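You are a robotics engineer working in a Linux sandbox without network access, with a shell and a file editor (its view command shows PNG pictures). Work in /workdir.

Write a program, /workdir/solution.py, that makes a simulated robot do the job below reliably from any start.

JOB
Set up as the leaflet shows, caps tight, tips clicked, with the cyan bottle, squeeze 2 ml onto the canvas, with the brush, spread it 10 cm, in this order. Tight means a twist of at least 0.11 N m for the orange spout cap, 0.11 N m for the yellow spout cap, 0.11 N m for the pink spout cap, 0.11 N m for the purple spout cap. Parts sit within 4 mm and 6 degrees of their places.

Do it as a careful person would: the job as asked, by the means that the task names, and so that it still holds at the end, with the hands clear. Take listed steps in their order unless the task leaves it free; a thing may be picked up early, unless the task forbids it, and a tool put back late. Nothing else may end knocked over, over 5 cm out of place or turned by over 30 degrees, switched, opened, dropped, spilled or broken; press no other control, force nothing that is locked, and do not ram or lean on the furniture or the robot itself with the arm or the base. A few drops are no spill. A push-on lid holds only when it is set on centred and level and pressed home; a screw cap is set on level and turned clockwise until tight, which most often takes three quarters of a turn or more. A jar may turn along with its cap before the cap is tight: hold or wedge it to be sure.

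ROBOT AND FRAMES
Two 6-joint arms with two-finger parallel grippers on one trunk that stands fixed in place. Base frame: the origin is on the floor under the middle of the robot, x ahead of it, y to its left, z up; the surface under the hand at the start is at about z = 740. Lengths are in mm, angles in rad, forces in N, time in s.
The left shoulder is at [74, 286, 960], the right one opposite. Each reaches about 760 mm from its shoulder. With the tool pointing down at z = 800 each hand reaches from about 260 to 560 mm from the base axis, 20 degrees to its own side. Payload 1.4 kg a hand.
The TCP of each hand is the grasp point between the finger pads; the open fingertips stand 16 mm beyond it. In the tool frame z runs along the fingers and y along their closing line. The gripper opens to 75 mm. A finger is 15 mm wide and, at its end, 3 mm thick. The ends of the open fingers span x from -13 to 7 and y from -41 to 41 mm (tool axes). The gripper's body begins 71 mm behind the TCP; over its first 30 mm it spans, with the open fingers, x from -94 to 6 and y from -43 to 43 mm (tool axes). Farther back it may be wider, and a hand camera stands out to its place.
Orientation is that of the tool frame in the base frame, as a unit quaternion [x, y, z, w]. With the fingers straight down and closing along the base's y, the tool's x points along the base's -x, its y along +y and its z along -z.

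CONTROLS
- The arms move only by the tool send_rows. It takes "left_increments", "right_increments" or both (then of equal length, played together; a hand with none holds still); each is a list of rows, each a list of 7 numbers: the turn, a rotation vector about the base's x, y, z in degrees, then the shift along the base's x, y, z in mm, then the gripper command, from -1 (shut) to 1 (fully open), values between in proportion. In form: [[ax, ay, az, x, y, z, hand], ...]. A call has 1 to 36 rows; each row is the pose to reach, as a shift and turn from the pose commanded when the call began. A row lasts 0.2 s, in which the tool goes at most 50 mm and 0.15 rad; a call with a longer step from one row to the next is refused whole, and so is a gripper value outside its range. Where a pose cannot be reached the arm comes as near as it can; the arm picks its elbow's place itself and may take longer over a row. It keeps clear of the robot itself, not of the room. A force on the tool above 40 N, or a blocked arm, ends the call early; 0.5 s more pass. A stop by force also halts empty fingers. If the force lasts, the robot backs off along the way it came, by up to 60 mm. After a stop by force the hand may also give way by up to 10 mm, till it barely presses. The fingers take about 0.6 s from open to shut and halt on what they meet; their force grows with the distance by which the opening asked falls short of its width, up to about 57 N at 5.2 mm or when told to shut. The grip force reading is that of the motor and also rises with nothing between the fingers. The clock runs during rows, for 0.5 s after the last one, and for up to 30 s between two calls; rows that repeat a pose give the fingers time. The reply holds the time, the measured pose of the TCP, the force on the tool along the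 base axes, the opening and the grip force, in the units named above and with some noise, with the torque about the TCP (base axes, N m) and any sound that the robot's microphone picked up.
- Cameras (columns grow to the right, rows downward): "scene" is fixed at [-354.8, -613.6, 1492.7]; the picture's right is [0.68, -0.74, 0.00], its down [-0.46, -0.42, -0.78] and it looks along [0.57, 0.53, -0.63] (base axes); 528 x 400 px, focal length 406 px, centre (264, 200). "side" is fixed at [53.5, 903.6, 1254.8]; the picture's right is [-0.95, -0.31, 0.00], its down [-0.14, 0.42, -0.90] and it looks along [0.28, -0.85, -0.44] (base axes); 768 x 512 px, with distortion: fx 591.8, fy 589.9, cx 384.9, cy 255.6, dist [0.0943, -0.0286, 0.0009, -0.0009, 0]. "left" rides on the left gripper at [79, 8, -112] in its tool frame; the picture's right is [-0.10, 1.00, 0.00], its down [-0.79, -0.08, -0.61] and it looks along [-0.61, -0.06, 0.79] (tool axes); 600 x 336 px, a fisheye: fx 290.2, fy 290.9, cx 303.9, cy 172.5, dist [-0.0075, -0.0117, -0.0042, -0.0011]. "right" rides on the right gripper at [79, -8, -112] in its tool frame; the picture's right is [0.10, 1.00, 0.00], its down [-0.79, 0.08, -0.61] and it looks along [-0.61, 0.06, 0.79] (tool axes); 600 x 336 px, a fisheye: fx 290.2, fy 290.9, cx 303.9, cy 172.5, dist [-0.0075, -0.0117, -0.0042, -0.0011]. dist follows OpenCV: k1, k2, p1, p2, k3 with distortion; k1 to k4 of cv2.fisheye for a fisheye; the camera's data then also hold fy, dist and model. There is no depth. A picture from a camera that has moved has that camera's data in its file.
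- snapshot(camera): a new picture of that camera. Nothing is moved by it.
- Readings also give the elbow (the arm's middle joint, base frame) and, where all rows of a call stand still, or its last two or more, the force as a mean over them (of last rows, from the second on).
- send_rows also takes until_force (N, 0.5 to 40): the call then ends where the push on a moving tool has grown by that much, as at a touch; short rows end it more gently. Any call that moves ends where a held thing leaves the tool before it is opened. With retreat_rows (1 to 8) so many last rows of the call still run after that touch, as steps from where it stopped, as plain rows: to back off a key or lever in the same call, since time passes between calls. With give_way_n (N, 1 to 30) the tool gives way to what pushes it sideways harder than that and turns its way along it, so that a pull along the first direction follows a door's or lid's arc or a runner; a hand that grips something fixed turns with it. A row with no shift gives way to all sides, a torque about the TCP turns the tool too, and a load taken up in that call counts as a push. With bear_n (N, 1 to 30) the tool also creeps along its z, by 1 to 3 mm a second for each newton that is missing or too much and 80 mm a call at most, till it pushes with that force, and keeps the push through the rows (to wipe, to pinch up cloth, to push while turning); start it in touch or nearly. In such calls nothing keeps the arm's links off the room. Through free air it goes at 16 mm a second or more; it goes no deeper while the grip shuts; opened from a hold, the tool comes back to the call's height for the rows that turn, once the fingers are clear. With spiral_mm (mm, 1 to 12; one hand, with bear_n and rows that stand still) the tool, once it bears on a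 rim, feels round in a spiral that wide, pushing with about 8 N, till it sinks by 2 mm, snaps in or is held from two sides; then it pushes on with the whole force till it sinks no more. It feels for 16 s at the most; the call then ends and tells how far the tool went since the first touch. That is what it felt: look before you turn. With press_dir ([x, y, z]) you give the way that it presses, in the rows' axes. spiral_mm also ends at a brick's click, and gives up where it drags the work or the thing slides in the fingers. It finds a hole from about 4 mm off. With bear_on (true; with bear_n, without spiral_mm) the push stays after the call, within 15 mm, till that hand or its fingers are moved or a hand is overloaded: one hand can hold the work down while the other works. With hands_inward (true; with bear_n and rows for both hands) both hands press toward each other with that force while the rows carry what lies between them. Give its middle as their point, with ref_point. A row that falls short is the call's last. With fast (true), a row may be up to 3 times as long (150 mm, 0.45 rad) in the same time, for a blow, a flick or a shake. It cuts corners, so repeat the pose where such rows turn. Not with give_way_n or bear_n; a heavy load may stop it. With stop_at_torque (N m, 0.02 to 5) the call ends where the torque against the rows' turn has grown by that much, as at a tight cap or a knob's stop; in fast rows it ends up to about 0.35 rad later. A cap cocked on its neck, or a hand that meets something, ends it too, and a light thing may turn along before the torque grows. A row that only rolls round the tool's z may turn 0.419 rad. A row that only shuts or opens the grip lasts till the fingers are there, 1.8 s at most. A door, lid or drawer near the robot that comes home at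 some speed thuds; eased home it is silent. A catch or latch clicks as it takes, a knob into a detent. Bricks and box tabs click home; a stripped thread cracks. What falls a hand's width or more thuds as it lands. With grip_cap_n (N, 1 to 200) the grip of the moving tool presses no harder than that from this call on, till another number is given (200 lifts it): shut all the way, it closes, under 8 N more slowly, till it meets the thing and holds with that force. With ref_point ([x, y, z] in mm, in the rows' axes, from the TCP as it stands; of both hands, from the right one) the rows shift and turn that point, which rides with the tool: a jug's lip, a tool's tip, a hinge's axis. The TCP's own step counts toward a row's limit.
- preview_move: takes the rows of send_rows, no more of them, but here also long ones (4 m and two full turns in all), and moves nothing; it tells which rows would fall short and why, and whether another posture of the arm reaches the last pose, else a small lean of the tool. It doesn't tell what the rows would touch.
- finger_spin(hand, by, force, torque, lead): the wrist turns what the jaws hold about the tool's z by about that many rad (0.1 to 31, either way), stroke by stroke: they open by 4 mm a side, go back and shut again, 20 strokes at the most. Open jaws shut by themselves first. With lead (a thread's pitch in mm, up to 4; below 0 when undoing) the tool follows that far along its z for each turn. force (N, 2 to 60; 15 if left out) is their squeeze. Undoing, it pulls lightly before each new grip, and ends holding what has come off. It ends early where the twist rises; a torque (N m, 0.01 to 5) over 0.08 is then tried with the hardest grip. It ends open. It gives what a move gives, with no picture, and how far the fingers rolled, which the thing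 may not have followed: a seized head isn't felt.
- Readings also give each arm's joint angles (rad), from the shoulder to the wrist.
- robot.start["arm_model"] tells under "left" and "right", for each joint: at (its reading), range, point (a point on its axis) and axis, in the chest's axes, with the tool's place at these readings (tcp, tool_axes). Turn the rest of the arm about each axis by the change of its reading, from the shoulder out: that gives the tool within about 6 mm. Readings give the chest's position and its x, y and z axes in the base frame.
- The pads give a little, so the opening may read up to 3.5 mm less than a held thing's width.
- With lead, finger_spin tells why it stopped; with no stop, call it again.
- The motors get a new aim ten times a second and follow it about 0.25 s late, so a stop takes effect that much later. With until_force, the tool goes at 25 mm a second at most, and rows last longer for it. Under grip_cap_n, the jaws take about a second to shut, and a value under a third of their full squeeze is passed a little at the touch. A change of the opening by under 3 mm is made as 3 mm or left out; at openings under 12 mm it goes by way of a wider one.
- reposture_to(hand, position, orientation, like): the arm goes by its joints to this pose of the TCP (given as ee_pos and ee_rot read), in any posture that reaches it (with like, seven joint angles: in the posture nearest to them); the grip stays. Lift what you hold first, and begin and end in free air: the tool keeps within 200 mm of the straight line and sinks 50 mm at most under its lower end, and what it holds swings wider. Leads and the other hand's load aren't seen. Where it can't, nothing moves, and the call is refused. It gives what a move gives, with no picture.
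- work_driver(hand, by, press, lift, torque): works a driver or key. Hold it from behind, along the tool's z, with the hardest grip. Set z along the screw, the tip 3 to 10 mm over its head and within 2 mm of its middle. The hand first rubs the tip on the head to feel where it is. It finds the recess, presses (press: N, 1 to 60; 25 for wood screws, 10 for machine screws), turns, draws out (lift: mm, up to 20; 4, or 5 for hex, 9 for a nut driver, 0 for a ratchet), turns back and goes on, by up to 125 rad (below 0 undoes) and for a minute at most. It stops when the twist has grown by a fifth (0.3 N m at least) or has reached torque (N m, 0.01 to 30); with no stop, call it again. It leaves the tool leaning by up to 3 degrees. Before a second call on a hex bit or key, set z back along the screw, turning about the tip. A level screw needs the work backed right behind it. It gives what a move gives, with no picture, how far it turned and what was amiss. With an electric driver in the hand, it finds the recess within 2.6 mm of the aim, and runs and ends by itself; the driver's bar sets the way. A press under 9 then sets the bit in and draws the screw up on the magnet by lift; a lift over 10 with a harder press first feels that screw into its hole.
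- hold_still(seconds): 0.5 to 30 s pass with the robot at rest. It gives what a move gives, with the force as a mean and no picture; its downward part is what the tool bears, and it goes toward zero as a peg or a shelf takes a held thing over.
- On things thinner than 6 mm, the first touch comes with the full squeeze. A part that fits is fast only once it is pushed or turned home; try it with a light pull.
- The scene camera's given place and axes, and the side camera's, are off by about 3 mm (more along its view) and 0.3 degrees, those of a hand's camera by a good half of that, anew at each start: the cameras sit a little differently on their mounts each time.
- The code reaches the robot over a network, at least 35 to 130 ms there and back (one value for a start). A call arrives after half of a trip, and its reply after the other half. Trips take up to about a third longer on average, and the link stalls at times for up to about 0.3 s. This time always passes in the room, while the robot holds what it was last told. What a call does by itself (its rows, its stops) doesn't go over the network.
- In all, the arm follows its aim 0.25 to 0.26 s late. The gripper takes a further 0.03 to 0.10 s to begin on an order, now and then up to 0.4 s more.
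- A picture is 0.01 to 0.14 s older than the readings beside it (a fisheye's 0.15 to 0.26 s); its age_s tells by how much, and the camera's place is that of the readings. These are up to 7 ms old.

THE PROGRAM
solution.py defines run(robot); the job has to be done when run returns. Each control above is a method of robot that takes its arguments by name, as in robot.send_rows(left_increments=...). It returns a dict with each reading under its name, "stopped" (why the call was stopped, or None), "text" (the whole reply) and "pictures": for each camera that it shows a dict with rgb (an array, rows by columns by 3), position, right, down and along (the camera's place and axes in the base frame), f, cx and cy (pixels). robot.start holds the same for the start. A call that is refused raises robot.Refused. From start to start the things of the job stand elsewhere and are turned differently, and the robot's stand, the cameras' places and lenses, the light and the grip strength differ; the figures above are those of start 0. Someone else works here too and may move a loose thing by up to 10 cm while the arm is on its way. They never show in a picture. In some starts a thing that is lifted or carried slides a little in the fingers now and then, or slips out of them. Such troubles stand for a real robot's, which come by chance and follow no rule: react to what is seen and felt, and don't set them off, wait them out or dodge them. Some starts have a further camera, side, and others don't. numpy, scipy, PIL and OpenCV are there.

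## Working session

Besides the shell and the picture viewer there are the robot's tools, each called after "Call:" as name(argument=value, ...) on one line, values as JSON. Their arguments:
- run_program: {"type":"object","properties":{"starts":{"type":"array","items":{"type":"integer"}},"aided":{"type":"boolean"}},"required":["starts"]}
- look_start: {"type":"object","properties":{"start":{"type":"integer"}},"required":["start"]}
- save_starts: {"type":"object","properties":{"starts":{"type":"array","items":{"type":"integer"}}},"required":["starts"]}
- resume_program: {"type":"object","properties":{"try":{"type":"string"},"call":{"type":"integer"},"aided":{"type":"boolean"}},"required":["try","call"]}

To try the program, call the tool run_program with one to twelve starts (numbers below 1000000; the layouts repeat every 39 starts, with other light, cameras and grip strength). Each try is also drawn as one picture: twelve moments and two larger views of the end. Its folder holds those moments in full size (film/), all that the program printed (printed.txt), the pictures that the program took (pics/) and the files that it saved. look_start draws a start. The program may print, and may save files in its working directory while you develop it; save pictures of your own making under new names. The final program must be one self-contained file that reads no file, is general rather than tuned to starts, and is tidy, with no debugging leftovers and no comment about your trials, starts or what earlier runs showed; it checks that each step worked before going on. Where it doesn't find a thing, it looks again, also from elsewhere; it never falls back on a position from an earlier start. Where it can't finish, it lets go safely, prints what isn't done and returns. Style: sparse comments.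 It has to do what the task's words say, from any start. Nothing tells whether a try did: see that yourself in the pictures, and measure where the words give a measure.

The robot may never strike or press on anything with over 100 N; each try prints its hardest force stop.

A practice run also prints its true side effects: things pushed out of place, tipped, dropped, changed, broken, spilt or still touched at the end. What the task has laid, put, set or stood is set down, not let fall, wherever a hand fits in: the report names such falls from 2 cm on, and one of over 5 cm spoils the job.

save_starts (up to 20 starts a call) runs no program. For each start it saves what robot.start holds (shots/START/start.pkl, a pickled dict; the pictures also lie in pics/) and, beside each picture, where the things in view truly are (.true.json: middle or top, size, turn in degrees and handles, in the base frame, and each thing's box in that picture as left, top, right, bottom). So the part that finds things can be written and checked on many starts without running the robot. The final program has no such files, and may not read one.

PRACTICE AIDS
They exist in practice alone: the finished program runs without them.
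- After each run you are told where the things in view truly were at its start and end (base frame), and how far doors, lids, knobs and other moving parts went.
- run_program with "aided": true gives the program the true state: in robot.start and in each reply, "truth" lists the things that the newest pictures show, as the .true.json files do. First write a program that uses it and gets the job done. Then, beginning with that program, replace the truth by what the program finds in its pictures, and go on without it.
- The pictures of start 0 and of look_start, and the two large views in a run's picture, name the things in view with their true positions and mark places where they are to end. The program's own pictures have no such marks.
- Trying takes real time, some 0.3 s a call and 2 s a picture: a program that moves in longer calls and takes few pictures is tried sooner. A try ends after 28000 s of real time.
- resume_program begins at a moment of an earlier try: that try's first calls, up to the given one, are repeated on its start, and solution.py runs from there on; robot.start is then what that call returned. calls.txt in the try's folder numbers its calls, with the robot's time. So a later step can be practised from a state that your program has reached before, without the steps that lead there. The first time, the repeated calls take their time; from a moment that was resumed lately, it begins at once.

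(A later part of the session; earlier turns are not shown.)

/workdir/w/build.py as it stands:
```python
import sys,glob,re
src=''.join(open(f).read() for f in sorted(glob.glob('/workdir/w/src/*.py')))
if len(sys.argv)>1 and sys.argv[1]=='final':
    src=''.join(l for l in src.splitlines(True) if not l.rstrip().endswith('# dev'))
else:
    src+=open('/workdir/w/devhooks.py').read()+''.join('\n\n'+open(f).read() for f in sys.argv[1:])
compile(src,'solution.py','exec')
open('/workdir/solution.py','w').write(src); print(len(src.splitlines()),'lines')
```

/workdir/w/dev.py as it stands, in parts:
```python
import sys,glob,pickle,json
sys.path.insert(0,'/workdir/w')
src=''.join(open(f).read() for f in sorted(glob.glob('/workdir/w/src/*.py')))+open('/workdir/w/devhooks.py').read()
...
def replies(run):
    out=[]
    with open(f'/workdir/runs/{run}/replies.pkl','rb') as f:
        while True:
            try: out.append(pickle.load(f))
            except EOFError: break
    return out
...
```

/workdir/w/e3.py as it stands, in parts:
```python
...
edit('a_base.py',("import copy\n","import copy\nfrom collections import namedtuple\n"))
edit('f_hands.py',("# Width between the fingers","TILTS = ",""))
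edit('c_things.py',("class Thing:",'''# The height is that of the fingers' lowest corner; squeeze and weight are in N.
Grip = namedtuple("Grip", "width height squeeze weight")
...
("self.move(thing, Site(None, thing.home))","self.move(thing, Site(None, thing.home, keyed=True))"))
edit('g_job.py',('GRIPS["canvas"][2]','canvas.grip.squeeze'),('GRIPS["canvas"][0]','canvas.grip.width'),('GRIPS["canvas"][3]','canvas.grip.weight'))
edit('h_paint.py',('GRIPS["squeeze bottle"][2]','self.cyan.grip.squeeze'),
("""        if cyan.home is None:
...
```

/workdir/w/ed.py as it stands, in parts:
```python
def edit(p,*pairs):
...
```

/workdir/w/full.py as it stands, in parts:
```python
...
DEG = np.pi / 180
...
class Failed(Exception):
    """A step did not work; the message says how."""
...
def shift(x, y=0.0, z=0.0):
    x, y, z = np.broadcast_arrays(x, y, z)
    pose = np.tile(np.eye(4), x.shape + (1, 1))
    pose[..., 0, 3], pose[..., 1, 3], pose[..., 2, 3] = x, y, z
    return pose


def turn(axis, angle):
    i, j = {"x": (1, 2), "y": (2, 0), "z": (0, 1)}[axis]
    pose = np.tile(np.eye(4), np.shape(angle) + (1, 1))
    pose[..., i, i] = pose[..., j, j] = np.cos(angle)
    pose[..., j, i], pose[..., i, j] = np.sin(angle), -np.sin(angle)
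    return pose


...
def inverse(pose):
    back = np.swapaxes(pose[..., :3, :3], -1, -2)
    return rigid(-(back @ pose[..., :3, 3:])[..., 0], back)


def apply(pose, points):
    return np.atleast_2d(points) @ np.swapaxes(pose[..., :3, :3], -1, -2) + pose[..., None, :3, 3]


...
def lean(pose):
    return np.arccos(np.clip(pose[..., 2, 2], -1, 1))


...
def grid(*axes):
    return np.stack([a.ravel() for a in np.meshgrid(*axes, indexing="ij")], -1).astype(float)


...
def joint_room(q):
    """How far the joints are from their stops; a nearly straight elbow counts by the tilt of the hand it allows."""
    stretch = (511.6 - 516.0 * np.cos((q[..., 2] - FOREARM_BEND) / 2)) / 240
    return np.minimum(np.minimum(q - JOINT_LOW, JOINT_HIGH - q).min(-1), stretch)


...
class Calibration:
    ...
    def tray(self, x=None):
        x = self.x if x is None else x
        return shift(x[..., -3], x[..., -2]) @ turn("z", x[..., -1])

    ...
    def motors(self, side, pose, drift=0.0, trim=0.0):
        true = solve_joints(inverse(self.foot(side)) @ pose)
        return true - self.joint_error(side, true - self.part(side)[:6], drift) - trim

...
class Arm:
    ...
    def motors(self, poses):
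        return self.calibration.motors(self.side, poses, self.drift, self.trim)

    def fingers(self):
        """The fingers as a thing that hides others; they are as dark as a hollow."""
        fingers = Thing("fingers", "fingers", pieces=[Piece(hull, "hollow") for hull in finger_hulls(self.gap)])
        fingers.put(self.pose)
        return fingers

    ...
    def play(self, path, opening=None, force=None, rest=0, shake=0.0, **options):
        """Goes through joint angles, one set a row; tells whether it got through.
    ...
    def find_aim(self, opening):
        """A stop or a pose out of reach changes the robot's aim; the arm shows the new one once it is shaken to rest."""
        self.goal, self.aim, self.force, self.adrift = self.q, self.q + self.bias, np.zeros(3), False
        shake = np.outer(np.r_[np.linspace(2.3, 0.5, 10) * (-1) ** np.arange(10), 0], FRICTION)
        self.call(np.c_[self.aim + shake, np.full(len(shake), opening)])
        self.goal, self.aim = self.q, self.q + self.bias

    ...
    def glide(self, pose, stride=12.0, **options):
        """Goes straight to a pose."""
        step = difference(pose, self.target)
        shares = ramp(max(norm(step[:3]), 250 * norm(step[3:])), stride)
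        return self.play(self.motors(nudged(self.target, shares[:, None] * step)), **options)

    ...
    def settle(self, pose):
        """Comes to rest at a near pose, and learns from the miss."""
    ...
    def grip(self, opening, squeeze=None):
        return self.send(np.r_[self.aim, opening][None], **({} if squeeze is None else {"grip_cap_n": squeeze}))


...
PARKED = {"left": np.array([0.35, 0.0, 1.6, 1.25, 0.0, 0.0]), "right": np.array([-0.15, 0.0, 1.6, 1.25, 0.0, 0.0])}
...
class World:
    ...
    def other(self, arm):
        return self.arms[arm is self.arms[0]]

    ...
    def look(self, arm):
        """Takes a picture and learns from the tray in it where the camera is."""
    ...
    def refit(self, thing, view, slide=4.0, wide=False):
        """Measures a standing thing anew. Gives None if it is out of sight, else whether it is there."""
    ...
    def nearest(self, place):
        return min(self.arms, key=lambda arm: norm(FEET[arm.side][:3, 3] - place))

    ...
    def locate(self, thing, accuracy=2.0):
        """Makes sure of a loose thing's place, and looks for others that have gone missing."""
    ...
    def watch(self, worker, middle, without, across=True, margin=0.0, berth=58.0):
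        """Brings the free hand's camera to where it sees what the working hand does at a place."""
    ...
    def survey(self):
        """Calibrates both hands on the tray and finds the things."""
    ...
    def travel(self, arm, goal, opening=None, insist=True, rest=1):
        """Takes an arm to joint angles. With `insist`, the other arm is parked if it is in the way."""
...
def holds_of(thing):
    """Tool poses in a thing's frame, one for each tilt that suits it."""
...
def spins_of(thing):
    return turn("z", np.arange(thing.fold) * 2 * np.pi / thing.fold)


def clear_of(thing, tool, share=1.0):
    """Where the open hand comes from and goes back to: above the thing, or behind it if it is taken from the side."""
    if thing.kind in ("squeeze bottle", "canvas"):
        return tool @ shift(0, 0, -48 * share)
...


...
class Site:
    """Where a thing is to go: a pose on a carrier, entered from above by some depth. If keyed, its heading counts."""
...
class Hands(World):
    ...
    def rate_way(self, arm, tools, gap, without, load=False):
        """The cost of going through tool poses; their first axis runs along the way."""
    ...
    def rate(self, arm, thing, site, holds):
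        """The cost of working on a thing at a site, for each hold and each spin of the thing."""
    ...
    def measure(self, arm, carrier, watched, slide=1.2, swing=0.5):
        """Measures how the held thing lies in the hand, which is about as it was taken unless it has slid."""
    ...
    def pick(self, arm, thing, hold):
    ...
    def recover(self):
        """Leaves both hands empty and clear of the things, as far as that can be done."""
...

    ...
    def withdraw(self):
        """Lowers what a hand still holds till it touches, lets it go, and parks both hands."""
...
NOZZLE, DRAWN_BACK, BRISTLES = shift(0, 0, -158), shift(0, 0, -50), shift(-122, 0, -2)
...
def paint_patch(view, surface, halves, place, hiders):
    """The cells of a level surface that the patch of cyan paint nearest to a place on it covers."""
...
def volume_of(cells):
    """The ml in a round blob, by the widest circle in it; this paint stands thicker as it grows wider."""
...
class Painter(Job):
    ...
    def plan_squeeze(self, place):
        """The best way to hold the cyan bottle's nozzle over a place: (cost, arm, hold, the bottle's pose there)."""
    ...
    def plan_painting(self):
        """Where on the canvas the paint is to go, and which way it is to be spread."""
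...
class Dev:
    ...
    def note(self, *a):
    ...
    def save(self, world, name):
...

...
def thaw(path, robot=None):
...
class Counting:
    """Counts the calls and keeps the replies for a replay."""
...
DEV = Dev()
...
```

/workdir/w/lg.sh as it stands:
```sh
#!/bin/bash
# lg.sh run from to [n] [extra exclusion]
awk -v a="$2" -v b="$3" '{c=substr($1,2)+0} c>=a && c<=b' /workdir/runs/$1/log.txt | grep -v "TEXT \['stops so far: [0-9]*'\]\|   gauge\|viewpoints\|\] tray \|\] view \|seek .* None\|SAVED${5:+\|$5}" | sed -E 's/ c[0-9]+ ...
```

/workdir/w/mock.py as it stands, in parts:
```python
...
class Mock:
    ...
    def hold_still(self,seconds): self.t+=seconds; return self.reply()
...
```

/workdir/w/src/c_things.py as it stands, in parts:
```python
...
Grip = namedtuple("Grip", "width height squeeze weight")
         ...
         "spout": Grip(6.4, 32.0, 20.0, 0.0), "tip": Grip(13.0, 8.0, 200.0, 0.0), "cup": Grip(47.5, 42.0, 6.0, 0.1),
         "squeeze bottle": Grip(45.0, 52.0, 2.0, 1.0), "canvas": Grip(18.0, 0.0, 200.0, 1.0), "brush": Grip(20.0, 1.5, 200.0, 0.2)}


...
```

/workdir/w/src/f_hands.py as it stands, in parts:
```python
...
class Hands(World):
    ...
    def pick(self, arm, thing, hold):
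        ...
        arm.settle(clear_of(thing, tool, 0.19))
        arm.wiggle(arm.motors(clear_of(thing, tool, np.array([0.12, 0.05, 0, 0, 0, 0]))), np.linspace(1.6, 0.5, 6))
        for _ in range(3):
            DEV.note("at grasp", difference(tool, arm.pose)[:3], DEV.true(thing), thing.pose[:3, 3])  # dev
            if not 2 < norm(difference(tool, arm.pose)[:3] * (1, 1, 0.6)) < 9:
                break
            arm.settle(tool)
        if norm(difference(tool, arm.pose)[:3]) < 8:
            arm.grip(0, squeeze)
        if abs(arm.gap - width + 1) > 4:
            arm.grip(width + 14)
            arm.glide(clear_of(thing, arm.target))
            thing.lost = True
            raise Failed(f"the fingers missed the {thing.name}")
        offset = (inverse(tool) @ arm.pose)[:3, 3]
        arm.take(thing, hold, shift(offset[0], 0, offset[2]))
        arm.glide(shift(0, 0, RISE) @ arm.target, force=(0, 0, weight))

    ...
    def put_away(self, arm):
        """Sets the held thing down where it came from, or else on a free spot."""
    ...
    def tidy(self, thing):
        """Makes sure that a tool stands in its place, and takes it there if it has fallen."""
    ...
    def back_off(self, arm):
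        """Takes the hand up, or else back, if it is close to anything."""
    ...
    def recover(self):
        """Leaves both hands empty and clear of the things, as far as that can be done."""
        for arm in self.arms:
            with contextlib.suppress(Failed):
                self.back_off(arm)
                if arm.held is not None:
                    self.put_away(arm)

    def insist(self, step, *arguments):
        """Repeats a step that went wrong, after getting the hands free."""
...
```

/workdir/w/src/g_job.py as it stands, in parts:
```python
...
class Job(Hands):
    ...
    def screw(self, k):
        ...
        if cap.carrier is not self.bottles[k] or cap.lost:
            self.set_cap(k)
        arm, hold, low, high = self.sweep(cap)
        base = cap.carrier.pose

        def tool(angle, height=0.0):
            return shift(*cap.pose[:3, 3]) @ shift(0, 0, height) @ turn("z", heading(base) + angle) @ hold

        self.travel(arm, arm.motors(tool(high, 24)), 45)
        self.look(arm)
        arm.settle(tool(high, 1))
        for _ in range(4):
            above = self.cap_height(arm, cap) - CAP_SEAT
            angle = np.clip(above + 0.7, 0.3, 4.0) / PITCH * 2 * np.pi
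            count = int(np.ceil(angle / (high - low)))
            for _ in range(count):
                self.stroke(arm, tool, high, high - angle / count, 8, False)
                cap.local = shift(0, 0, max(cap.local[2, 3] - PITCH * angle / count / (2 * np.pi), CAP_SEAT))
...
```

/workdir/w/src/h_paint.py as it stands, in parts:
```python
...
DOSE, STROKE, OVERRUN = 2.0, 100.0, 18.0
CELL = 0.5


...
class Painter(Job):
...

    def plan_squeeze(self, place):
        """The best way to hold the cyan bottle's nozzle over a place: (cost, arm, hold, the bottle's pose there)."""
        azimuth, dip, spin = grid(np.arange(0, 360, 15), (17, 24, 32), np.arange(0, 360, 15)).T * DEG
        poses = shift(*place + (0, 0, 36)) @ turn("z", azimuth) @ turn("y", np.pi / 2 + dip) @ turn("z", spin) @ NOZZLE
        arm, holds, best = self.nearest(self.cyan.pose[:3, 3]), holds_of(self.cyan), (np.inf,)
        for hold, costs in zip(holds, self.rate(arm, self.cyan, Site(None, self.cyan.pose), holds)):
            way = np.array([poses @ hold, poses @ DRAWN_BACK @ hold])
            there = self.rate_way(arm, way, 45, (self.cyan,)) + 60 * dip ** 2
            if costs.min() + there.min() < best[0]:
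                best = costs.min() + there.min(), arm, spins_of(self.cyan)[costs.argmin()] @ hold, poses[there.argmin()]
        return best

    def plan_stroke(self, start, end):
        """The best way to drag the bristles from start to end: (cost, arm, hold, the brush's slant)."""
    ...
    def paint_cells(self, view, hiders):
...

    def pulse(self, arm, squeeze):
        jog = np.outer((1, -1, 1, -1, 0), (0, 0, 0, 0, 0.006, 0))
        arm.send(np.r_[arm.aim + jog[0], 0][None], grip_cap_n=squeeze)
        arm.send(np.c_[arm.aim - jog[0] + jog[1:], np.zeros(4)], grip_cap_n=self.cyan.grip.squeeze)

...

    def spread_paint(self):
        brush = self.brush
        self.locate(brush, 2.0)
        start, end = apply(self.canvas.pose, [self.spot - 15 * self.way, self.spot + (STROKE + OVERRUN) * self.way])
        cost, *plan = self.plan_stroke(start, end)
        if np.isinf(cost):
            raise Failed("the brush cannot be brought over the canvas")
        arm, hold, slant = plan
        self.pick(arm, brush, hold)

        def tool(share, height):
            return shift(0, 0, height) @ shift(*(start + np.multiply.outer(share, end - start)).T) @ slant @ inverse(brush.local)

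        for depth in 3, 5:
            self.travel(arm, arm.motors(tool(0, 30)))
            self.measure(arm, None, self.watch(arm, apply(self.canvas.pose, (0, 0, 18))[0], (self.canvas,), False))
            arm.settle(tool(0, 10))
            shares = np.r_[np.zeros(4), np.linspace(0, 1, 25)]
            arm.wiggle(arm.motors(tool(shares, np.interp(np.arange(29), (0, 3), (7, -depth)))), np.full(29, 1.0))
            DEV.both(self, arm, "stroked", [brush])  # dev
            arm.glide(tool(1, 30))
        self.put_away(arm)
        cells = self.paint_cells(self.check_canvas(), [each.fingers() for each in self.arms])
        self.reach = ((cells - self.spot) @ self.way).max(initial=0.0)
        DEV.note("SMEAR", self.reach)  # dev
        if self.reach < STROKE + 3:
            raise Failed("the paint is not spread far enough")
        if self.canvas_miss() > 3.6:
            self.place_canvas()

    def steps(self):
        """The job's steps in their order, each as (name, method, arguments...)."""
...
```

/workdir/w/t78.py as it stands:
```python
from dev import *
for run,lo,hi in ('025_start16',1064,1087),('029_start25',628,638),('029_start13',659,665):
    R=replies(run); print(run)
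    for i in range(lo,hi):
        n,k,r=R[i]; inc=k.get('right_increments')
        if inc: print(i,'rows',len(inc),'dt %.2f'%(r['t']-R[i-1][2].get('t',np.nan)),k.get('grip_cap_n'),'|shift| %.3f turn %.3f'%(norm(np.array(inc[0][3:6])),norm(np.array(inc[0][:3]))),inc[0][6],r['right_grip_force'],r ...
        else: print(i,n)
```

```bash
cd /workdir/w; cat > t81.py <<'E'
from dev import *
import glob,re
for run in sys.argv[1:]:
    R=replies(run); out=[]
    t=[r.get('t',np.nan) for n,k,r in R]
    for i,(n,k,r) in enumerate(R):
        inc=k.get('right_increments')
        if inc and len(inc)==1 and i+1<len(R) and len(R[i+1][1].get('right_increments',[]))==4:
            p=R[i-1][1].get('right_increments'); 
            out.append('[prev %d rows %.2f (F %s) | sq %.2f gf %.1f | rel %.2f]'%(len(p),t[i-1]-t[i-2],'m' if 'right_mean force' in R[i-1][2] else '-',t[i]-t[i-1],r['right_grip_force'],t[i+1]-t[i]))
    print(run,*out[:6])
E
python t81.py 025_start16 025_start17 025_start19 025_start20 029_start25 029_start26 029_start28 029_start13 029_start22 2>&1 | cut -c1-420; python - <<'E'
import sys; sys.path.insert(0,'/workdir/w')
from dev import *
R=replies('029_start25')
for i in 630,631,632: print(R[i][0],{k:(np.round(v,3).tolist() if 'incr' in k else v) for k,v in R[i][1].items()}); print(R[i][2]['text'][-300:])
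E
```

```text
025_start16 [prev 2 rows 1.00 (F -) | sq 1.40 gf 11.1 | rel 1.40] [prev 7 rows nan (F -) | sq 0.80 gf 11.2 | rel 1.40] [prev 2 rows 1.00 (F -) | sq 1.40 gf 11.1 | rel 1.40] [prev 7 rows nan (F -) | sq 1.40 gf 11.1 | rel 1.40] [prev 2 rows 1.00 (F -) | sq 1.30 gf 10.8 | rel 1.70] [prev 7 rows nan (F -) | sq 0.80 gf 10.8 | rel 1.40]
025_start17 [prev 2 rows nan (F -) | sq 1.30 gf 11.3 | rel 1.50] [prev 7 rows nan (F -) | sq 0.80 gf 11.1 | rel 1.40]
025_start19 [prev 2 rows nan (F -) | sq 1.30 gf 11.4 | rel 1.30] [prev 7 rows nan (F -) | sq 1.30 gf 11.9 | rel 1.40]
025_start20 [prev 2 rows nan (F -) | sq 1.30 gf 11.4 | rel 1.30]
029_start25 [prev 2 rows nan (F -) | sq 1.30 gf 11.5 | rel 1.40] [prev 6 rows nan (F -) | sq 0.80 gf 11.1 | rel 1.40]
029_start26 [prev 2 rows nan (F -) | sq 1.30 gf 11.6 | rel 1.40]
029_start28 [prev 2 rows nan (F -) | sq 1.30 gf 11.1 | rel 1.30] [prev 7 rows nan (F -) | sq 1.30 gf 11.6 | rel 1.30]
029_start13 [prev 2 rows nan (F -) | sq 0.80 gf 11.2 | rel 1.60]
029_start22 [prev 2 rows nan (F -) | sq 1.40 gf 14.8 | rel 1.40]
send_rows {'right_increments': [[0.172, 0.182, 0.236, 0.187, 0.734, -0.701, -1.0]], 'grip_cap_n': 12.0}
p: 44.6
right_grip_force: 11.5
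right_joint angles: [0.812, 0.881, 0.0, 1.407, 0.129, 2.503, -1.518]
right_elbow: [213.8, -138.1, 1127.9]
right joints allow a turn about the tool's z of: [3.665, -0.524]
chest position: [0.1, -0.1, 959.9]
chest axes: [[1.0, 0.0, 0.0], [0.0, 1.0, 0.0], [0.0, 0.0, 1.0]]
send_rows {'right_increments': [[-0.344, -0.363, -0.472, -0.379, -1.465, 1.404, -1.0], [0.0, 0.0, 0.0, 0.0, 0.0, 0.0, -1.0], [-0.344, -0.363, -0.472, -0.379, -1.465, 1.404, -1.0], [-0.172, -0.182, -0.236, -0.187, -0.734, 0.701, -1.0]], 'grip_cap_n': 2.0}
_gap: 44.6
right_grip_force: 6.4
right_joint angles: [0.812, 0.881, 0.0, 1.41, 0.126, 2.503, -1.52]
right_elbow: [213.8, -138.1, 1127.9]
right joints allow a turn about the tool's z of: [3.665, -0.524]
chest position: [0.1, -0.1, 959.9]
chest axes: [[1.0, 0.0, 0.0], [0.0, 1.0, 0.0], [0.0, 0.0, 1.0]]
send_rows {'right_increments': [[-0.007, -0.007, -0.003, 1.683, -2.95, 1.018, -1.0], [-0.013, -0.025, -0.004, 5.065, -8.824, 3.064, -1.0], [-0.022, -0.053, -0.005, 9.896, -17.217, 5.997, -1.0], [-0.033, -0.082, -0.004, 14.725, -25.611, 8.944, -1.0], [-0.046, -0.112, -0.002, 19.554, -34.004, 11.902, -1.0], [-0.056, -0.132, -0.0, 22.692, -39.461, 13.832, -1.0], [-0.06, -0.142, 0.001, 24.14, -41.979, 14.725, -1.0]]}
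ap: 44.6
right_grip_force: 6.7
right_joint angles: [0.721, 0.817, 0.0, 1.501, 0.028, 2.442, -1.625]
right_elbow: [220.0, -159.9, 1140.8]
right joints allow a turn about the tool's z of: [3.665, -0.349]
chest position: [0.1, -0.1, 959.9]
chest axes: [[1.0, 0.0, 0.0], [0.0, 1.0, 0.0], [0.0, 0.0, 1.0]]
```

```bash
cd /workdir/w; cp -r src src_old8; cat > y9.py <<'E'
def run(robot):
    w = Painter(Counting(robot)); w.survey(); DEV.save(w, "survey")
    cyan = w.cyan
    w.locate(cyan)
    spots = w.spots(cyan, 8)
    spots = [s for s in spots if s[1] < w.tray.pose[1, 3] - 60][:4] or spots[:4]
    DEV.note("spots", spots)
    cost, arm, hold, pose = w.plan_squeeze(spots[0] + (0, 0, 20))
    tool = cyan.pose @ hold
    w.travel(arm, arm.motors(clear_of(cyan, tool)), 59)
    w.refit(cyan, w.look(arm)); tool = cyan.pose @ hold
    arm.settle(clear_of(cyan, tool, 0.19)); arm.settle(tool)
    def gf(tag):
        r = robot.hold_still(seconds=0.5); DEV.note("GF", tag, r["right_grip_force"], r["right_finger_gap"])
    for opening, caps in (59, (2, 2, 4, 6, 8, 9, 2)), (58, (2, 7)), (57.3, (2, 8)), (56.6, (4,)), (55.4, (4,)), (59, (5, 2)), (57, (6, 2)), (58.2, (7, 2)), (59, (8, 2)), (59, (12, 2)), (57.5, (12, 7)), (59, (20, 8, 2)):
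        for cap in caps:
            arm.grip(0, cap)
        gf((opening, caps))
        arm.grip(opening)
    arm.glide(clear_of(cyan, arm.target))
    w.pick(arm, cyan, hold)
    w.measure(arm, None, False)
    for spot, jog in zip(spots, (6, 3, 10, 6)):
        try:
            azimuth, spin = grid(np.arange(0, 360, 15), np.arange(0, 360, 10)).T * DEG
            poses = shift(*spot + (0, 0, 60)) @ turn("z", azimuth) @ turn("y", np.pi / 2 + 45 * DEG) @ turn("z", spin) @ NOZZLE
            cost = w.rate_way(arm, np.array([poses @ inverse(cyan.local), poses @ DRAWN_BACK @ inverse(cyan.local)]), 45, (cyan,), True)
            if np.isinf(cost.min()): continue
            pose = poses[cost.argmin()]
            w.travel(arm, arm.motors(pose @ inverse(cyan.local)))
            w.watch(arm, spot, (), False, 22.0)
            for _ in range(3):
                arm.glide(shift(0, 0, jog) @ pose @ inverse(cyan.local))
                t0 = DEV.t
                arm.play(arm.motors((pose @ inverse(cyan.local))[None]), grip_cap_n=12); t1 = DEV.t
                arm.play(arm.motors(shift(0, 0, np.array([jog, 0, jog, jog / 2])) @ pose @ inverse(cyan.local)), grip_cap_n=2)
                arm.glide(pose @ DRAWN_BACK @ inverse(cyan.local))
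                cells = paint_patch(w.look(w.other(arm)), shift(*spot), (45, 45), np.zeros(3), [cyan, arm.fingers()])
                DEV.note("DOSETEST jog", jog, "dt", t1 - t0, "volume", volume_of(cells), cells.mean(0) if len(cells) else "")
        except Failed as e:
            DEV.note("TROUBLE", e)
            if arm.held is None: break
    w.recover(); w.withdraw()
E
python build.py y9.py
```

```text
2486 lines
```

Call:
run_program(starts=[13,22], aided=true)

```text
start 13: the program ran to its end; ended at 187 s after 96 calls; force stops 0; side effects: none; picture: runs/030_start13/film.png
truly, at the start (base frame, mm): stool riser middle [302.0, 311.0, 770.0], turned 124.0 degrees; stool riser middle [407.0, 270.0, 770.0], turned -93.0 degrees; stool riser middle [335.0, 395.0, 770.0], turned 115.0 degrees; stool riser middle [330.0, 216.0, 770.0], turned -82.0 degrees; canvas middle [510.0, 335.0, 799.0], turned -90.0 degrees; short orange bottle middle [324.0, -399.0, 795.0], turned 18.0 degrees; short yellow bottle middle [481.0, -394.0, 795.0], turned 91.0 degrees; short pink bottle middle [679.0, -204.0, 795.0], turned 170.0 degrees; short purple bottle middle [331.0, -247.0, 795.0], turned -89.0 degrees; small drip cup middle [528.0, -243.0, 770.0], turned -176.0 degrees; orange spout cap middle [259.0, -231.0, 760.0], turned 91.0 degrees; orange spout tip middle [392.0, -439.0, 749.0], turned 27.0 degrees; yellow spout cap middle [327.0, -319.0, 760.0], turned -79.0 degrees; yellow spout tip middle [402.0, -388.0, 749.0], turned -49.0 degrees; pink spout cap middle [628.0, -484.0, 760.0], turned 137.0 degrees; pink spout tip middle [631.0, -423.0, 749.0], turned 23.0 degrees
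truly, at the end (base frame, mm): stool riser middle [302.0, 311.0, 770.0], turned 124.0 degrees; stool riser middle [407.0, 270.0, 770.0], turned -93.0 degrees; stool riser middle [335.0, 395.0, 770.0], turned 115.0 degrees; stool riser middle [330.0, 216.0, 770.0], turned -82.0 degrees; canvas middle [510.0, 335.0, 799.0], turned -90.0 degrees; short orange bottle middle [324.0, -399.0, 795.0], turned 18.0 degrees; short yellow bottle middle [481.0, -394.0, 795.0], turned 91.0 degrees; short pink bottle middle [679.0, -204.0, 795.0], turned 170.0 degrees; short purple bottle middle [331.0, -247.0, 795.0], turned -89.0 degrees; small drip cup middle [528.0, -243.0, 770.0], turned -176.0 degrees; orange spout cap middle [259.0, -231.0, 760.0], turned 91.0 degrees; orange spout tip middle [392.0, -439.0, 749.0], turned 27.0 degrees; yellow spout cap middle [327.0, -319.0, 760.0], turned -79.0 degrees; yellow spout tip middle [402.0, -388.0, 749.0], turned -49.0 degrees; pink spout cap middle [628.0, -484.0, 760.0], turned 137.0 degrees; pink spout tip middle [631.0, -423.0, 749.0], turned 23.0 degrees

start 22: the program ran to its end; ended at 186 s after 96 calls; force stops 0; side effects: none; picture: runs/030_start22/film.png
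truly, at the start (base frame, mm): stool riser middle [279.0, 304.0, 770.0], turned -178.0 degrees; stool riser middle [263.0, 471.0, 770.0], turned -74.0 degrees; stool riser middle [239.0, 229.0, 770.0], turned -153.0 degrees; stool riser middle [348.0, 394.0, 770.0], turned -144.0 degrees; canvas middle [460.0, 385.0, 799.0], turned -90.0 degrees; short orange bottle middle [227.0, -448.0, 795.0], turned 11.0 degrees; short yellow bottle middle [247.0, -234.0, 795.0], turned -153.0 degrees; short pink bottle middle [321.0, -198.0, 795.0], turned -170.0 degrees; short purple bottle middle [337.0, -356.0, 795.0], turned -99.0 degrees; small drip cup middle [453.0, -391.0, 770.0], turned 66.0 degrees; orange spout cap middle [581.0, -202.0, 760.0], turned 23.0 degrees; orange spout tip middle [187.0, -12.0, 749.0], turned -165.0 degrees; yellow spout cap middle [463.0, -279.0, 760.0], turned 146.0 degrees; yellow spout tip middle [375.0, -225.0, 749.0], turned -65.0 degrees; pink spout cap middle [337.0, -438.0, 760.0], turned 87.0 degrees; pink spout tip middle [489.0, -198.0, 749.0], turned 161.0 degrees
truly, at the end (base frame, mm): stool riser middle [279.0, 304.0, 770.0], turned -178.0 degrees; stool riser middle [263.0, 471.0, 770.0], turned -74.0 degrees; stool riser middle [239.0, 229.0, 770.0], turned -153.0 degrees; stool riser middle [348.0, 394.0, 770.0], turned -144.0 degrees; canvas middle [460.0, 385.0, 799.0], turned -90.0 degrees; short orange bottle middle [227.0, -448.0, 795.0], turned 11.0 degrees; short yellow bottle middle [247.0, -234.0, 795.0], turned -153.0 degrees; short pink bottle middle [321.0, -198.0, 795.0], turned -170.0 degrees; short purple bottle middle [337.0, -356.0, 795.0], turned -99.0 degrees; small drip cup middle [453.0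, -391.0, 770.0], turned 66.0 degrees; orange spout cap middle [581.0, -202.0, 760.0], turned 23.0 degrees; orange spout tip middle [187.0, -12.0, 749.0], turned -165.0 degrees; yellow spout cap middle [463.0, -279.0, 760.0], turned 146.0 degrees; yellow spout tip middle [375.0, -225.0, 749.0], turned -65.0 degrees; pink spout cap middle [337.0, -438.0, 760.0], turned 87.0 degrees; pink spout tip middle [489.0, -198.0, 749.0], turned 161.0 degrees
```

```bash
cd /workdir/w; for s in 13 22; do grep "grip_cap_n\|GF\|DOSETEST\|spots\|TROUBLE" ../runs/030_start$s/log.txt | sed -E "s/^\[[0-9]+ t[0-9]+ c[0-9]+\] +//; s/sent.*gap ([0-9.]+)0 gf ([0-9.]+)0 .*grip_cap_n': ([0-9.]+).*/c\3:\2@\1/" | tr '\n' ' ' | sed 's/GF [^c]*/\n/g' | cut -c1-300; echo; done
```

```text
spots [array([ 313.79, -149.28,  740.  ]), array([ 403.62, -239.44,  740.  ]), array([ 463.62, -239.54,  740.  ]), array([ 403.52, -299.44,  740.  ])] c2:5.9@42.8 c2:6.0@42.8 c4:5.6@42.8 c6:5.4@42.8 c8:6.5@42.8 c9:5.5@42.8 c2:5.5@42.8 
c2:21.9@42.6 c7:6.1@42.6 
c2:6.1@42.6 c8:6.4@42.6 
c4:5.7@42.6 
c4:5.5@42.6 
c5:5.8@42.6 c2:5.9@42.6 
c6:5.9@42.6 c2:5.8@42.6 
c7:10.7@42.6 c2:5.9@42.6 
c8:5.7@42.6 c2:5.8@42.6 
c12:10.7@42.6 c2:5.9@42.6 
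c12:16.1@42.6 c7:6.5@42.6 
c20:18.1@42.6 c8:5.9@42.6 c2:6.4@42.6 
c2.0:22.3@42.6 

spots [array([ 436.63, -191.8 ,  740.  ]), array([ 226.47, -311.51,  740.  ]), array([ 376.67, -161.71,  740.  ]), array([ 316.51, -281.63,  740.  ])] c2:5.8@43.5 c2:5.3@43.5 c4:5.8@43.5 c6:5.8@43.5 c8:5.9@43.5 c9:6.1@43.5 c2:5.5@43.5 
c2:5.9@43.5 c7:5.6@43.5 
c2:5.1@43.5 c8:5.4@43.5 
c4:5.0@43.5 
c4:5.6@43.5 
c5:5.7@43.5 c2:5.3@43.5 
c6:5.3@43.3 c2:5.8@43.5 
c7:10.2@43.3 c2:5.3@43.5 
c8:5.3@43.5 c2:5.4@43.5 
c12:10.5@43.3 c2:5.7@43.5 
c12:15.6@43.3 c7:5.8@43.5 
c20:21.1@43.3 c8:10.4@43.3 c2:5.2@43.5 
c2.0:20.2@43.3 
```

```bash
cd /workdir/w; ./lg.sh 030_start13 84 96 14 | cut -c1-120; ./lg.sh 030_start22 84 96 12 | cut -c1-120; grep -A4 "gf 2[34]\..0 .*grip_cap_n': 2.0" ../runs/029_start14/log.txt | grep -v TEXT | sed -E 's/lag \[[^]]*\] //; s/F \[.*T \[[^]]*\]//' | cut -c1-150; ./lg.sh 029_start14 760 790 40 "refit\|settle"
```

```text
[84 t187] sent r miss [ 0.6 -0.8 1. ] gap 56.60 gf 0.10 
[84 t186] sent r miss [-1.3 0.3 2.1] gap 57.10 gf 0.10 
[786 t1872 c167]   sent r miss [ 0.2  0.3 -0.8] gap 42.60 gf 23.50  {'grip_cap_n': 2.0} 
[787 t1874 c167]   sent r miss [1.  0.1 4.2] gap 42.90 gf 6.40   
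[788 t1874 c167] view 257 right - tray [484.15  42.42  -1.37]
--
[834 t1972 c173]   sent r miss [ 0.  -0.7 -0.3] gap 42.60 gf 24.80  {'grip_cap_n': 2.0} 
[835 t1974 c173]   sent r miss [ 2.3 -0.4  4.4] gap 42.60 gf 6.30   
[836 t1974 c173] view 272 right - tray [483.7   42.44  -1.31]
[761 t1813] sent l miss [ 2.1 0.7 -6.7] gap 36.50 gf 0.00 
[761 t1813] TEXT ['stops so far: 2, the hardest at 40 N']
[763 t1815] sent l miss [-3.2 0.5 -2.1] gap 36.50 gf 0.00 
[763 t1815] TEXT ['stops so far: 2, the hardest at 40 N']
[764 t1815] PLACED canvas [ 0.53 -1.16 0. 0. 0. 1.21] | TRUE [479.0, 48.0, 823.0] yaw -89.0 tilt 0 [484.53 42.57]
[764 t1815] STEP squeezing the paint
[764 t1815] painting 1 7.78 1.71 right 37.00 60.00 22.00 15.00
[764 t1815] painting -1 7.40 4.96 left 31.00 -144.00 40.00 71.00
[765 t1823] sent r miss [-1.7 -1.1 -5. ] gap 58.60 gf 0.10 
[765 t1823] TEXT ['stops so far: 2, the hardest at 40 N']
[767 t1829] sent r miss [-0.7 -1.7 -3.4] gap 58.60 gf 0.00 
[767 t1829] TEXT ['stops so far: 2, the hardest at 40 N']
[768 t1831] sent r miss [ 0.3 0.3 -2. ] gap 58.60 gf 0.10 
[768 t1831] TEXT ['stops so far: 2, the hardest at 40 N']
[768 t1831] at grasp [ 0.32 0.26 -2.02] [ 378.24 -351.88 740.21]
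[769 t1834] sent r miss [ 0.4 -0.1 -1.9] gap 44.20 gf 6.40 {'grip_cap_n': 2.0} 
[769 t1834] TEXT ['stops so far: 2, the hardest at 40 N']
[770 t1835] sent r miss [ 2.5 -0.2 2.5] gap 44.20 gf 5.80 
[770 t1835] TEXT ['stops so far: 2, the hardest at 40 N']
[771 t1835] slid? cyan bottle 1.00 0.90 0.00 
[771 t1835] measured cyan bottle ((0.95), (47.0)) [ 373.41 -350.78 768.92] lean 1.51 
[771 t1835] TROUBLE a place is out of reach
[772 t1843] sent l miss [-84.9 -36. -5.3] gap 36.50 gf 0.00 
[772 t1843] TEXT ['stops so far: 2, the hardest at 40 N']
[773 t1844] sent r miss [ 0.2 -0.6 -1.1] gap 44.20 gf 6.50 
[773 t1844] TEXT ['stops so far: 2, the hardest at 40 N']
[774 t1844] slid? cyan bottle 1.00 0.90 0.00 
[774 t1844] measured cyan bottle ((0.93), (48.0)) [ 377.68 -351.34 766.05] lean 0.64 
[775 t1849] sent r miss [ 1.6 -0.2 0. ] gap 44.20 gf 6.10 
[775 t1849] TEXT ['stops so far: 2, the hardest at 40 N']
[776 t1850] sent r miss [ 0.5 -0.5 -3. ] gap 44.20 gf 6.60 
[776 t1850] TEXT ['stops so far: 2, the hardest at 40 N']
[776 t1850] down [-0.4 0.4 0.14 0.06 0.15 -0. ]
[777 t1851] sent r miss [ 0.5 -0.8 -3. ] gap 57.30 gf 0.00 
[777 t1851] TEXT ['stops so far: 2, the hardest at 40 N']
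[778 t1853] sent r miss [-2.6 -0.4 -1.5] gap 57.30 gf 0.00 
[778 t1853] TEXT ['stops so far: 2, the hardest at 40 N']
[779 t1857] sent r miss [-5. -0.8 2. ] gap 9.30 gf 0.10 
[779 t1857] TEXT ['stops so far: 2, the hardest at 40 N']
[782 t1863] sent r miss [-1.9 0.1 -2. ] gap 59.20 gf 0.00 
```

```bash
cd /workdir/w; cat dev.py | head -40; cat > t82.py <<'E'
from dev import *
w=thaw('/workdir/runs/029_start14/state_checking_the_canvas.pkl')
spot,way=w.plan_painting(); place=apply(w.canvas.pose,spot)[0]
cost,arm,hold,pose=w.plan_squeeze(place)
print(cost,arm.side,180-lean(hold)/DEG,lean(pose)/DEG)
for d in (0,0,0),(3,0,0),(-3,0,0),(0,0,3),(0,0,-3):
    q=arm.motors(pose@hold@shift(*d)); print(d,q,joint_room(q))
E
python t82.py
```

```text
import sys,glob,pickle,json
sys.path.insert(0,'/workdir/w')
src=''.join(open(f).read() for f in sorted(glob.glob('/workdir/w/src/*.py')))+open('/workdir/w/devhooks.py').read()
open('/workdir/w/full.py','w').write(src)
from full import *
from truth import truth
from mont import mont
from PIL import Image, ImageDraw
np.set_printoptions(precision=2,suppress=True,linewidth=170)
def load(s): return pickle.load(open(f'/workdir/shots/{s}/start.pkl','rb'))
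def true_tray(s):
    c=[t['centre'] for t in truth(s) if t['name']=='canvas'][0]; return shift(c[0]-81.6,c[1]-335.1,0.)
FOOT=FEET
def lock(cal,h,q,drift,p,gap,white,wide):
    pose,doubt=cal.expect(h,q,drift); v=View(p,pose,doubt); v.hand=h; v.gap=gap; tray=cal.tray()
    v.clear&=1-v.silhouette(finger_hulls(gap),4,MOUNTS[h])
    if h in white: v.white=white[h]
    st=None; big=np.sqrt(doubt.diagonal()[:3].max())>3 or np.sqrt(doubt.diagonal()[3:].max())>0.7*DEG
    if big: st=nudged(pose,search(lambda x:tray_match(v,tray,nudged(pose,x),v.clear*0),doubt,count=1200 if wide else 300))
    f=fit_camera(v,tray,st,reaches=(8,5,3,2) if big else (5,3,2)); v.share=0 if f is None else f[3]; v.step=np.zeros(6)
    if v.share>0.5:
        v.step=difference(f[0],pose)*[1,1,1,57.3,57.3,57.3]
        v.pose=cal.learn(h,q,drift,*f[:3]); v.doubt=np.linalg.inv(np.linalg.inv(doubt)+f[1])
        if h not in white and v.balance(apply(cal.tray(),BARE_TABLE)): white[h]=v.white
    v.q=q; v.drift=drift
    return v
def old_views(run,s,verbose=False):
    D=pickle.load(open(f'/workdir/runs/{run}/data.pkl','rb'))
    cal=Calibration(); white={}
    for rnd in range(2):
        out=[]; prev={}; cal.covariance=np.diag(cal.SCALE**2) if rnd==0 else cal.covariance
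        for i,p in enumerate(D['pics']):
            h=p['cam']
            if h not in FEET: continue
            L=D['log'][p['log']]; q=solve_joints(inverse(FEET[h])@View.stated_pose(p)@inverse(MOUNTS[h]))
            drift=np.clip((q-prev.get(h,q))/0.01,-1,1); prev[h]=q
            v=lock(cal,h,q,drift,p,L[h+'_finger_gap'],white,i==0); v.i=i; out.append(v)
            if verbose and rnd==0: print(i,h,'share %.2f'%v.share,v.step,cal.x[-3:]*[1,1,57.3])
    return out,cal
def true_things(s,T=None):
7.775183881461303 right 50.0 107.0
(0, 0, 0) [0.69 1.45 0.24 1.82 0.93 1.21] -0.318895922459947
(3, 0, 0) [0.69 1.45 0.24 1.82 0.93 1.21] -0.3196496743026822
(-3, 0, 0) [0.68 1.46 0.24 1.82 0.93 1.2 ] -0.3181247288889484
(0, 0, 3) [0.69 1.46 0.24 1.81 0.93 1.21] -0.31137208449129594
(0, 0, -3) [0.68 1.45 0.24 1.83 0.93 1.2 ] -0.32636119116904316
```

```bash
cd /workdir/w; cat > e1.py <<'E'
from ed import edit
edit('h_paint.py',
('''    def plan_squeeze(self, place):''','''        return best

    def plan_stroke''','''    def aims(self, arm, place, hold):
        """Poses of the cyan bottle with its nozzle over a place, and what each costs with a hold."""
        azimuth, dip, spin = grid(np.arange(0, 360, 15), (20, 30, 40), np.arange(0, 360, 15)).T * DEG
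        poses = shift(*place + (0, 0, 32)) @ turn("z", azimuth) @ turn("y", np.pi / 2 + dip) @ turn("z", spin) @ NOZZLE
        way = np.array([poses @ hold, poses @ DRAWN_BACK @ hold])
        return poses, self.rate_way(arm, way, 45, (self.cyan,), True) + 12 * (dip - 35 * DEG) ** 2 + 8 * way[0, :, 2, 1] ** 2

    def plan_squeeze(self, place):
        """The best way to take the cyan bottle and point it at a place: (cost, arm, hold)."""
        arm, holds = self.nearest(self.cyan.pose[:3, 3]), holds_of(self.cyan)
        costs = self.rate(arm, self.cyan, Site(None, self.cyan.pose), holds)
        costs += [[self.aims(arm, place, hold)[1].min()] for hold in holds]
        tilt, spin = np.unravel_index(costs.argmin(), costs.shape)
        return costs.min(), arm, spins_of(self.cyan)[spin] @ holds[tilt]

    def plan_stroke'''))
E
cat ed.py
```

```text
def edit(p,*pairs):
    p='/workdir/w/src/'+p if '/' not in p else p
    s=open(p).read()
    for pair in pairs:
        if len(pair)==2:
            a,b=pair; assert a in s,(p,a); s=s.replace(a,b)
        else:
            a,e,b=pair; i=s.index(a); j=s.index(e,i) if e else len(s); s=s[:i]+b+s[j:]
    open(p,'w').write(s)
```

```bash
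cd /workdir/w; cat > e1.py <<'E'
from ed import edit
edit('h_paint.py',
('''    def plan_squeeze(self, place):''','''    def plan_stroke''','''    def aims(self, arm, place, hold):
        """Poses of the cyan bottle with its nozzle over a place, and what each costs with a hold."""
        azimuth, dip, spin = grid(np.arange(0, 360, 15), (20, 30, 40), np.arange(0, 360, 15)).T * DEG
        poses = shift(*place + (0, 0, 32)) @ turn("z", azimuth) @ turn("y", np.pi / 2 + dip) @ turn("z", spin) @ NOZZLE
        way = np.array([poses @ hold, poses @ DRAWN_BACK @ hold])
        return poses, self.rate_way(arm, way, 45, (self.cyan,), True) + 12 * (dip - 35 * DEG) ** 2 + 8 * way[0, :, 2, 1] ** 2

    def plan_squeeze(self, place):
        """The best way to take the cyan bottle and point it at a place: (cost, arm, hold)."""
        arm, holds = self.nearest(self.cyan.pose[:3, 3]), holds_of(self.cyan)
        costs = self.rate(arm, self.cyan, Site(None, self.cyan.pose), holds)
        costs += [[self.aims(arm, place, hold)[1].min()] for hold in holds]
        tilt, spin = np.unravel_index(costs.argmin(), costs.shape)
        return costs.min(), arm, spins_of(self.cyan)[spin] @ holds[tilt]

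'''),
('''    def pulse(self, arm, squeeze):''','''    def spread_paint''','''    def pulse(self, arm, tool, squeeze):
        """Squeezes as briefly as can be; a row that only changed the grip would last longer."""
        arm.glide(shift(0, 0, JOG) @ tool)
        DEV.t0 = DEV.t  # dev
        arm.play(arm.motors(tool[None]), grip_cap_n=squeeze)
        DEV.note("pulse lasted", DEV.t - DEV.t0)  # dev
        arm.play(arm.motors(shift(0, 0, JOG * np.array([0.5, 1, 1, 1])) @ tool), grip_cap_n=LIGHT)

    def squeeze_paint(self):
        cyan = self.cyan
        if self.volume >= DOSE:
            return
        self.locate(cyan)
        if cyan.home is not None:
            self.tidy(cyan)
        if self.spot is None:
            self.spot, self.way = self.plan_painting()
        place = apply(self.canvas.pose, self.spot)[0]
        cost, arm, hold = self.plan_squeeze(place)
        if np.isinf(cost):
            raise Failed("the cyan bottle cannot be brought over the canvas")
        self.pick(arm, cyan, hold)
        self.measure(arm, None, False)
        DEV.dose_test(self, arm)  # dev
        poses, costs = self.aims(arm, place, inverse(cyan.local))
        pose = poses[costs.argmin()]
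        DEV.note("aim", costs.min(), lean(pose) / DEG - 90, "az", np.arctan2(pose[1, 2], pose[0, 2]) / DEG, "closing", (pose @ inverse(cyan.local))[2, 1])  # dev
        if np.isinf(costs.min()):
            raise Failed("the cyan bottle lies badly in the hand")
        arm.grip(0, LIGHT)
        self.travel(arm, arm.motors(pose @ inverse(cyan.local)))
        self.watch(arm, place, (self.canvas,), False, 22.0)
        self.measure(arm, None, False)
        squeeze = 12.0
        for _ in range(16):
            self.pulse(arm, pose @ inverse(cyan.local), squeeze)
            arm.glide(pose @ DRAWN_BACK @ inverse(cyan.local))
            cells = self.paint_cells(self.look(self.other(arm)), [cyan, arm.fingers()])
            gain, self.volume = volume_of(cells) - self.volume, volume_of(cells)
            DEV.note("DOSE", squeeze, "volume", self.volume, cells.mean(0) if len(cells) else "")  # dev
            if self.volume >= DOSE:
                self.spot = np.r_[cells.mean(0)[:2], 17.6]
                return self.put_away(arm)
            squeeze += 1.5 * (gain < 0.05)
        raise Failed("too little paint comes out")

'''),
('CELL = 0.5\n','CELL, JOG = 0.5, 6.0\n'))
edit('c_things.py',
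('''"squeeze bottle": Grip(45.0, 52.0, 2.0, 1.0), "canvas": Grip(18.0, 0.0, 200.0, 1.0), "brush": Grip(20.0, 1.5, 200.0, 0.2)}
''','''"squeeze bottle": Grip(45.0, 52.0, 16.0, 1.0), "canvas": Grip(18.0, 0.0, 200.0, 1.0), "brush": Grip(20.0, 1.5, 200.0, 0.2)}
# The squeeze that holds the cyan bottle on its side and lets no paint out.
LIGHT = 2.0
'''))
edit('f_hands.py',
('''            arm.grip(0, squeeze)
''','''            arm.grip(0, LIGHT if thing is self.cyan and not thing.upright else squeeze)
'''),
('''                self.back_off(arm)
                if arm.held is not None:
                    self.put_away(arm)
''','''                self.back_off(arm)
                arm.find_aim(arm.opening)
                if arm.held is not None:
                    self.put_away(arm)
'''))
edit('g_job.py',
('''        self.travel(arm, arm.motors(tool(high, 24)), 45)
''','''        self.travel(self.other(arm), PARKED[self.other(arm).side], rest=0)
        self.travel(arm, arm.motors(tool(high, 24)), 45)
'''))
E
python e1.py; cat > y9.py <<'E'
def dose_test(w, arm):
    global JOG
    cyan = w.cyan
    arm.grip(0, LIGHT)
    for (x, y), JOG in zip(((-25, 80), (-25, 0), (-25, -80), (25, 45), (25, -45)), (6, 3, 10, 6, 1.5)):
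        place = apply(w.canvas.pose, (x, y, 17.6))[0]
        poses, costs = w.aims(arm, place, inverse(cyan.local)); pose = poses[costs.argmin()]
        DEV.note("aim", costs.min(), lean(pose) / DEG - 90, "az", np.arctan2(pose[1, 2], pose[0, 2]) / DEG, "closing", (pose @ inverse(cyan.local))[2, 1])
        if np.isinf(costs.min()): continue
        w.travel(arm, arm.motors(pose @ inverse(cyan.local)))
        w.watch(arm, place, (w.canvas,), False, 22.0)
        for _ in range(3):
            w.pulse(arm, pose @ inverse(cyan.local), 12.0); arm.glide(pose @ DRAWN_BACK @ inverse(cyan.local))
            cells = paint_patch(w.look(w.other(arm)), w.canvas.pose @ shift(x, y, 17.6), (35, 40), np.zeros(3), [cyan, arm.fingers()])
            DEV.note("DOSETEST jog", JOG, "volume", volume_of(cells), cells.mean(0) if len(cells) else "")
    w.put_away(arm)
    raise StopIteration


def run(robot):
    w = Painter(Counting(robot)); w.survey(); DEV.save(w, "survey")
    DEV.dose_test = dose_test
    for name, *step in w.steps():
        if name.split()[0] not in ("riser", "canvas", "squeezing"): continue
        DEV.note("STEP", name)
        try:
            w.insist(*step)
        except StopIteration:
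            pass
        DEV.save(w, name.replace(" ", "_"))
    w.withdraw()
E
python t82.py 2>&1 | tail -1; python - <<'E'
import sys; sys.path.insert(0,'/workdir/w')
from dev import *
import time
for run in '029_start14','029_start3','029_start13','029_start17','029_start22','029_start25','029_start26','029_start28':
    w=thaw(f'/workdir/runs/{run}/state_survey.pkl'); w2=thaw(f'/workdir/runs/{run}/state_checking_the_canvas.pkl'); w2.cyan.local=w.cyan.local; w=w2
    t=time.time(); spot,way=w.plan_painting(); place=apply(w.canvas.pose,spot)[0]
    cost,arm,hold=w.plan_squeeze(place); poses,costs=w.aims(arm,place,hold); pose=poses[costs.argmin()]
    print(run,spot,'%.1f %.1f'%(cost,costs.min()),180-lean(hold)/DEG,'dip',lean(pose)/DEG-90,'az',np.arctan2(pose[1,2],pose[0,2])/DEG,'closing %.2f'%(pose@hold)[2,1],arm.motors(pose@hold),'%.1fs'%(time.time()-t))
E
python build.py y9.py
```

```text
ValueError: not enough values to unpack (expected 4, got 3)
029_start14 [-15.   55.   17.6] 5.0 2.5 59.999999999999986 dip 29.999999999999986 az -45.000000000000014 closing 0.37 [0.66 0.98 1.16 0.43 1.05 1.67] 1.0s
029_start3 [-15.   55.   17.6] 4.2 3.0 59.999999999999986 dip 29.999999999999986 az 135.0 closing -0.43 [ 0.95  0.94  1.28  0.27 -1.03 -1.7 ] 1.2s
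029_start13 [-15.   55.   17.6] 2.8 1.7 54.999999999999986 dip 29.999999999999986 az -45.000000000000014 closing 0.15 [0.6  1.08 0.99 1.17 1.15 1.29] 1.5s
029_start17 [-15.   55.   17.6] 3.8 3.2 54.999999999999986 dip 20.0 az 135.0 closing -0.32 [ 0.78  1.05  1.02  0.59 -0.89 -1.73] 1.1s
029_start22 [-15.  -55.   17.6] 2.1 1.0 54.999999999999986 dip 29.999999999999986 az -45.000000000000014 closing 0.08 [0.56 0.85 1.42 1.17 1.12 1.15] 1.5s
029_start25 [-15.   55.   17.6] 4.1 2.6 66.0 dip 29.999999999999986 az -59.99999999999999 closing 0.22 [0.53 1.05 0.92 0.72 0.92 1.81] 1.0s
029_start26 [-15.  -55.   17.6] 2.7 1.8 50.0 dip 29.999999999999986 az -45.000000000000014 closing 0.22 [0.6  0.98 1.23 0.84 1.23 1.34] 1.4s
029_start28 [-15.  -55.   17.6] 3.0 2.0 59.999999999999986 dip 29.999999999999986 az -59.99999999999999 closing 0.15 [0.53 0.97 1.15 0.72 1.07 1.73] 1.2s
2488 lines
```

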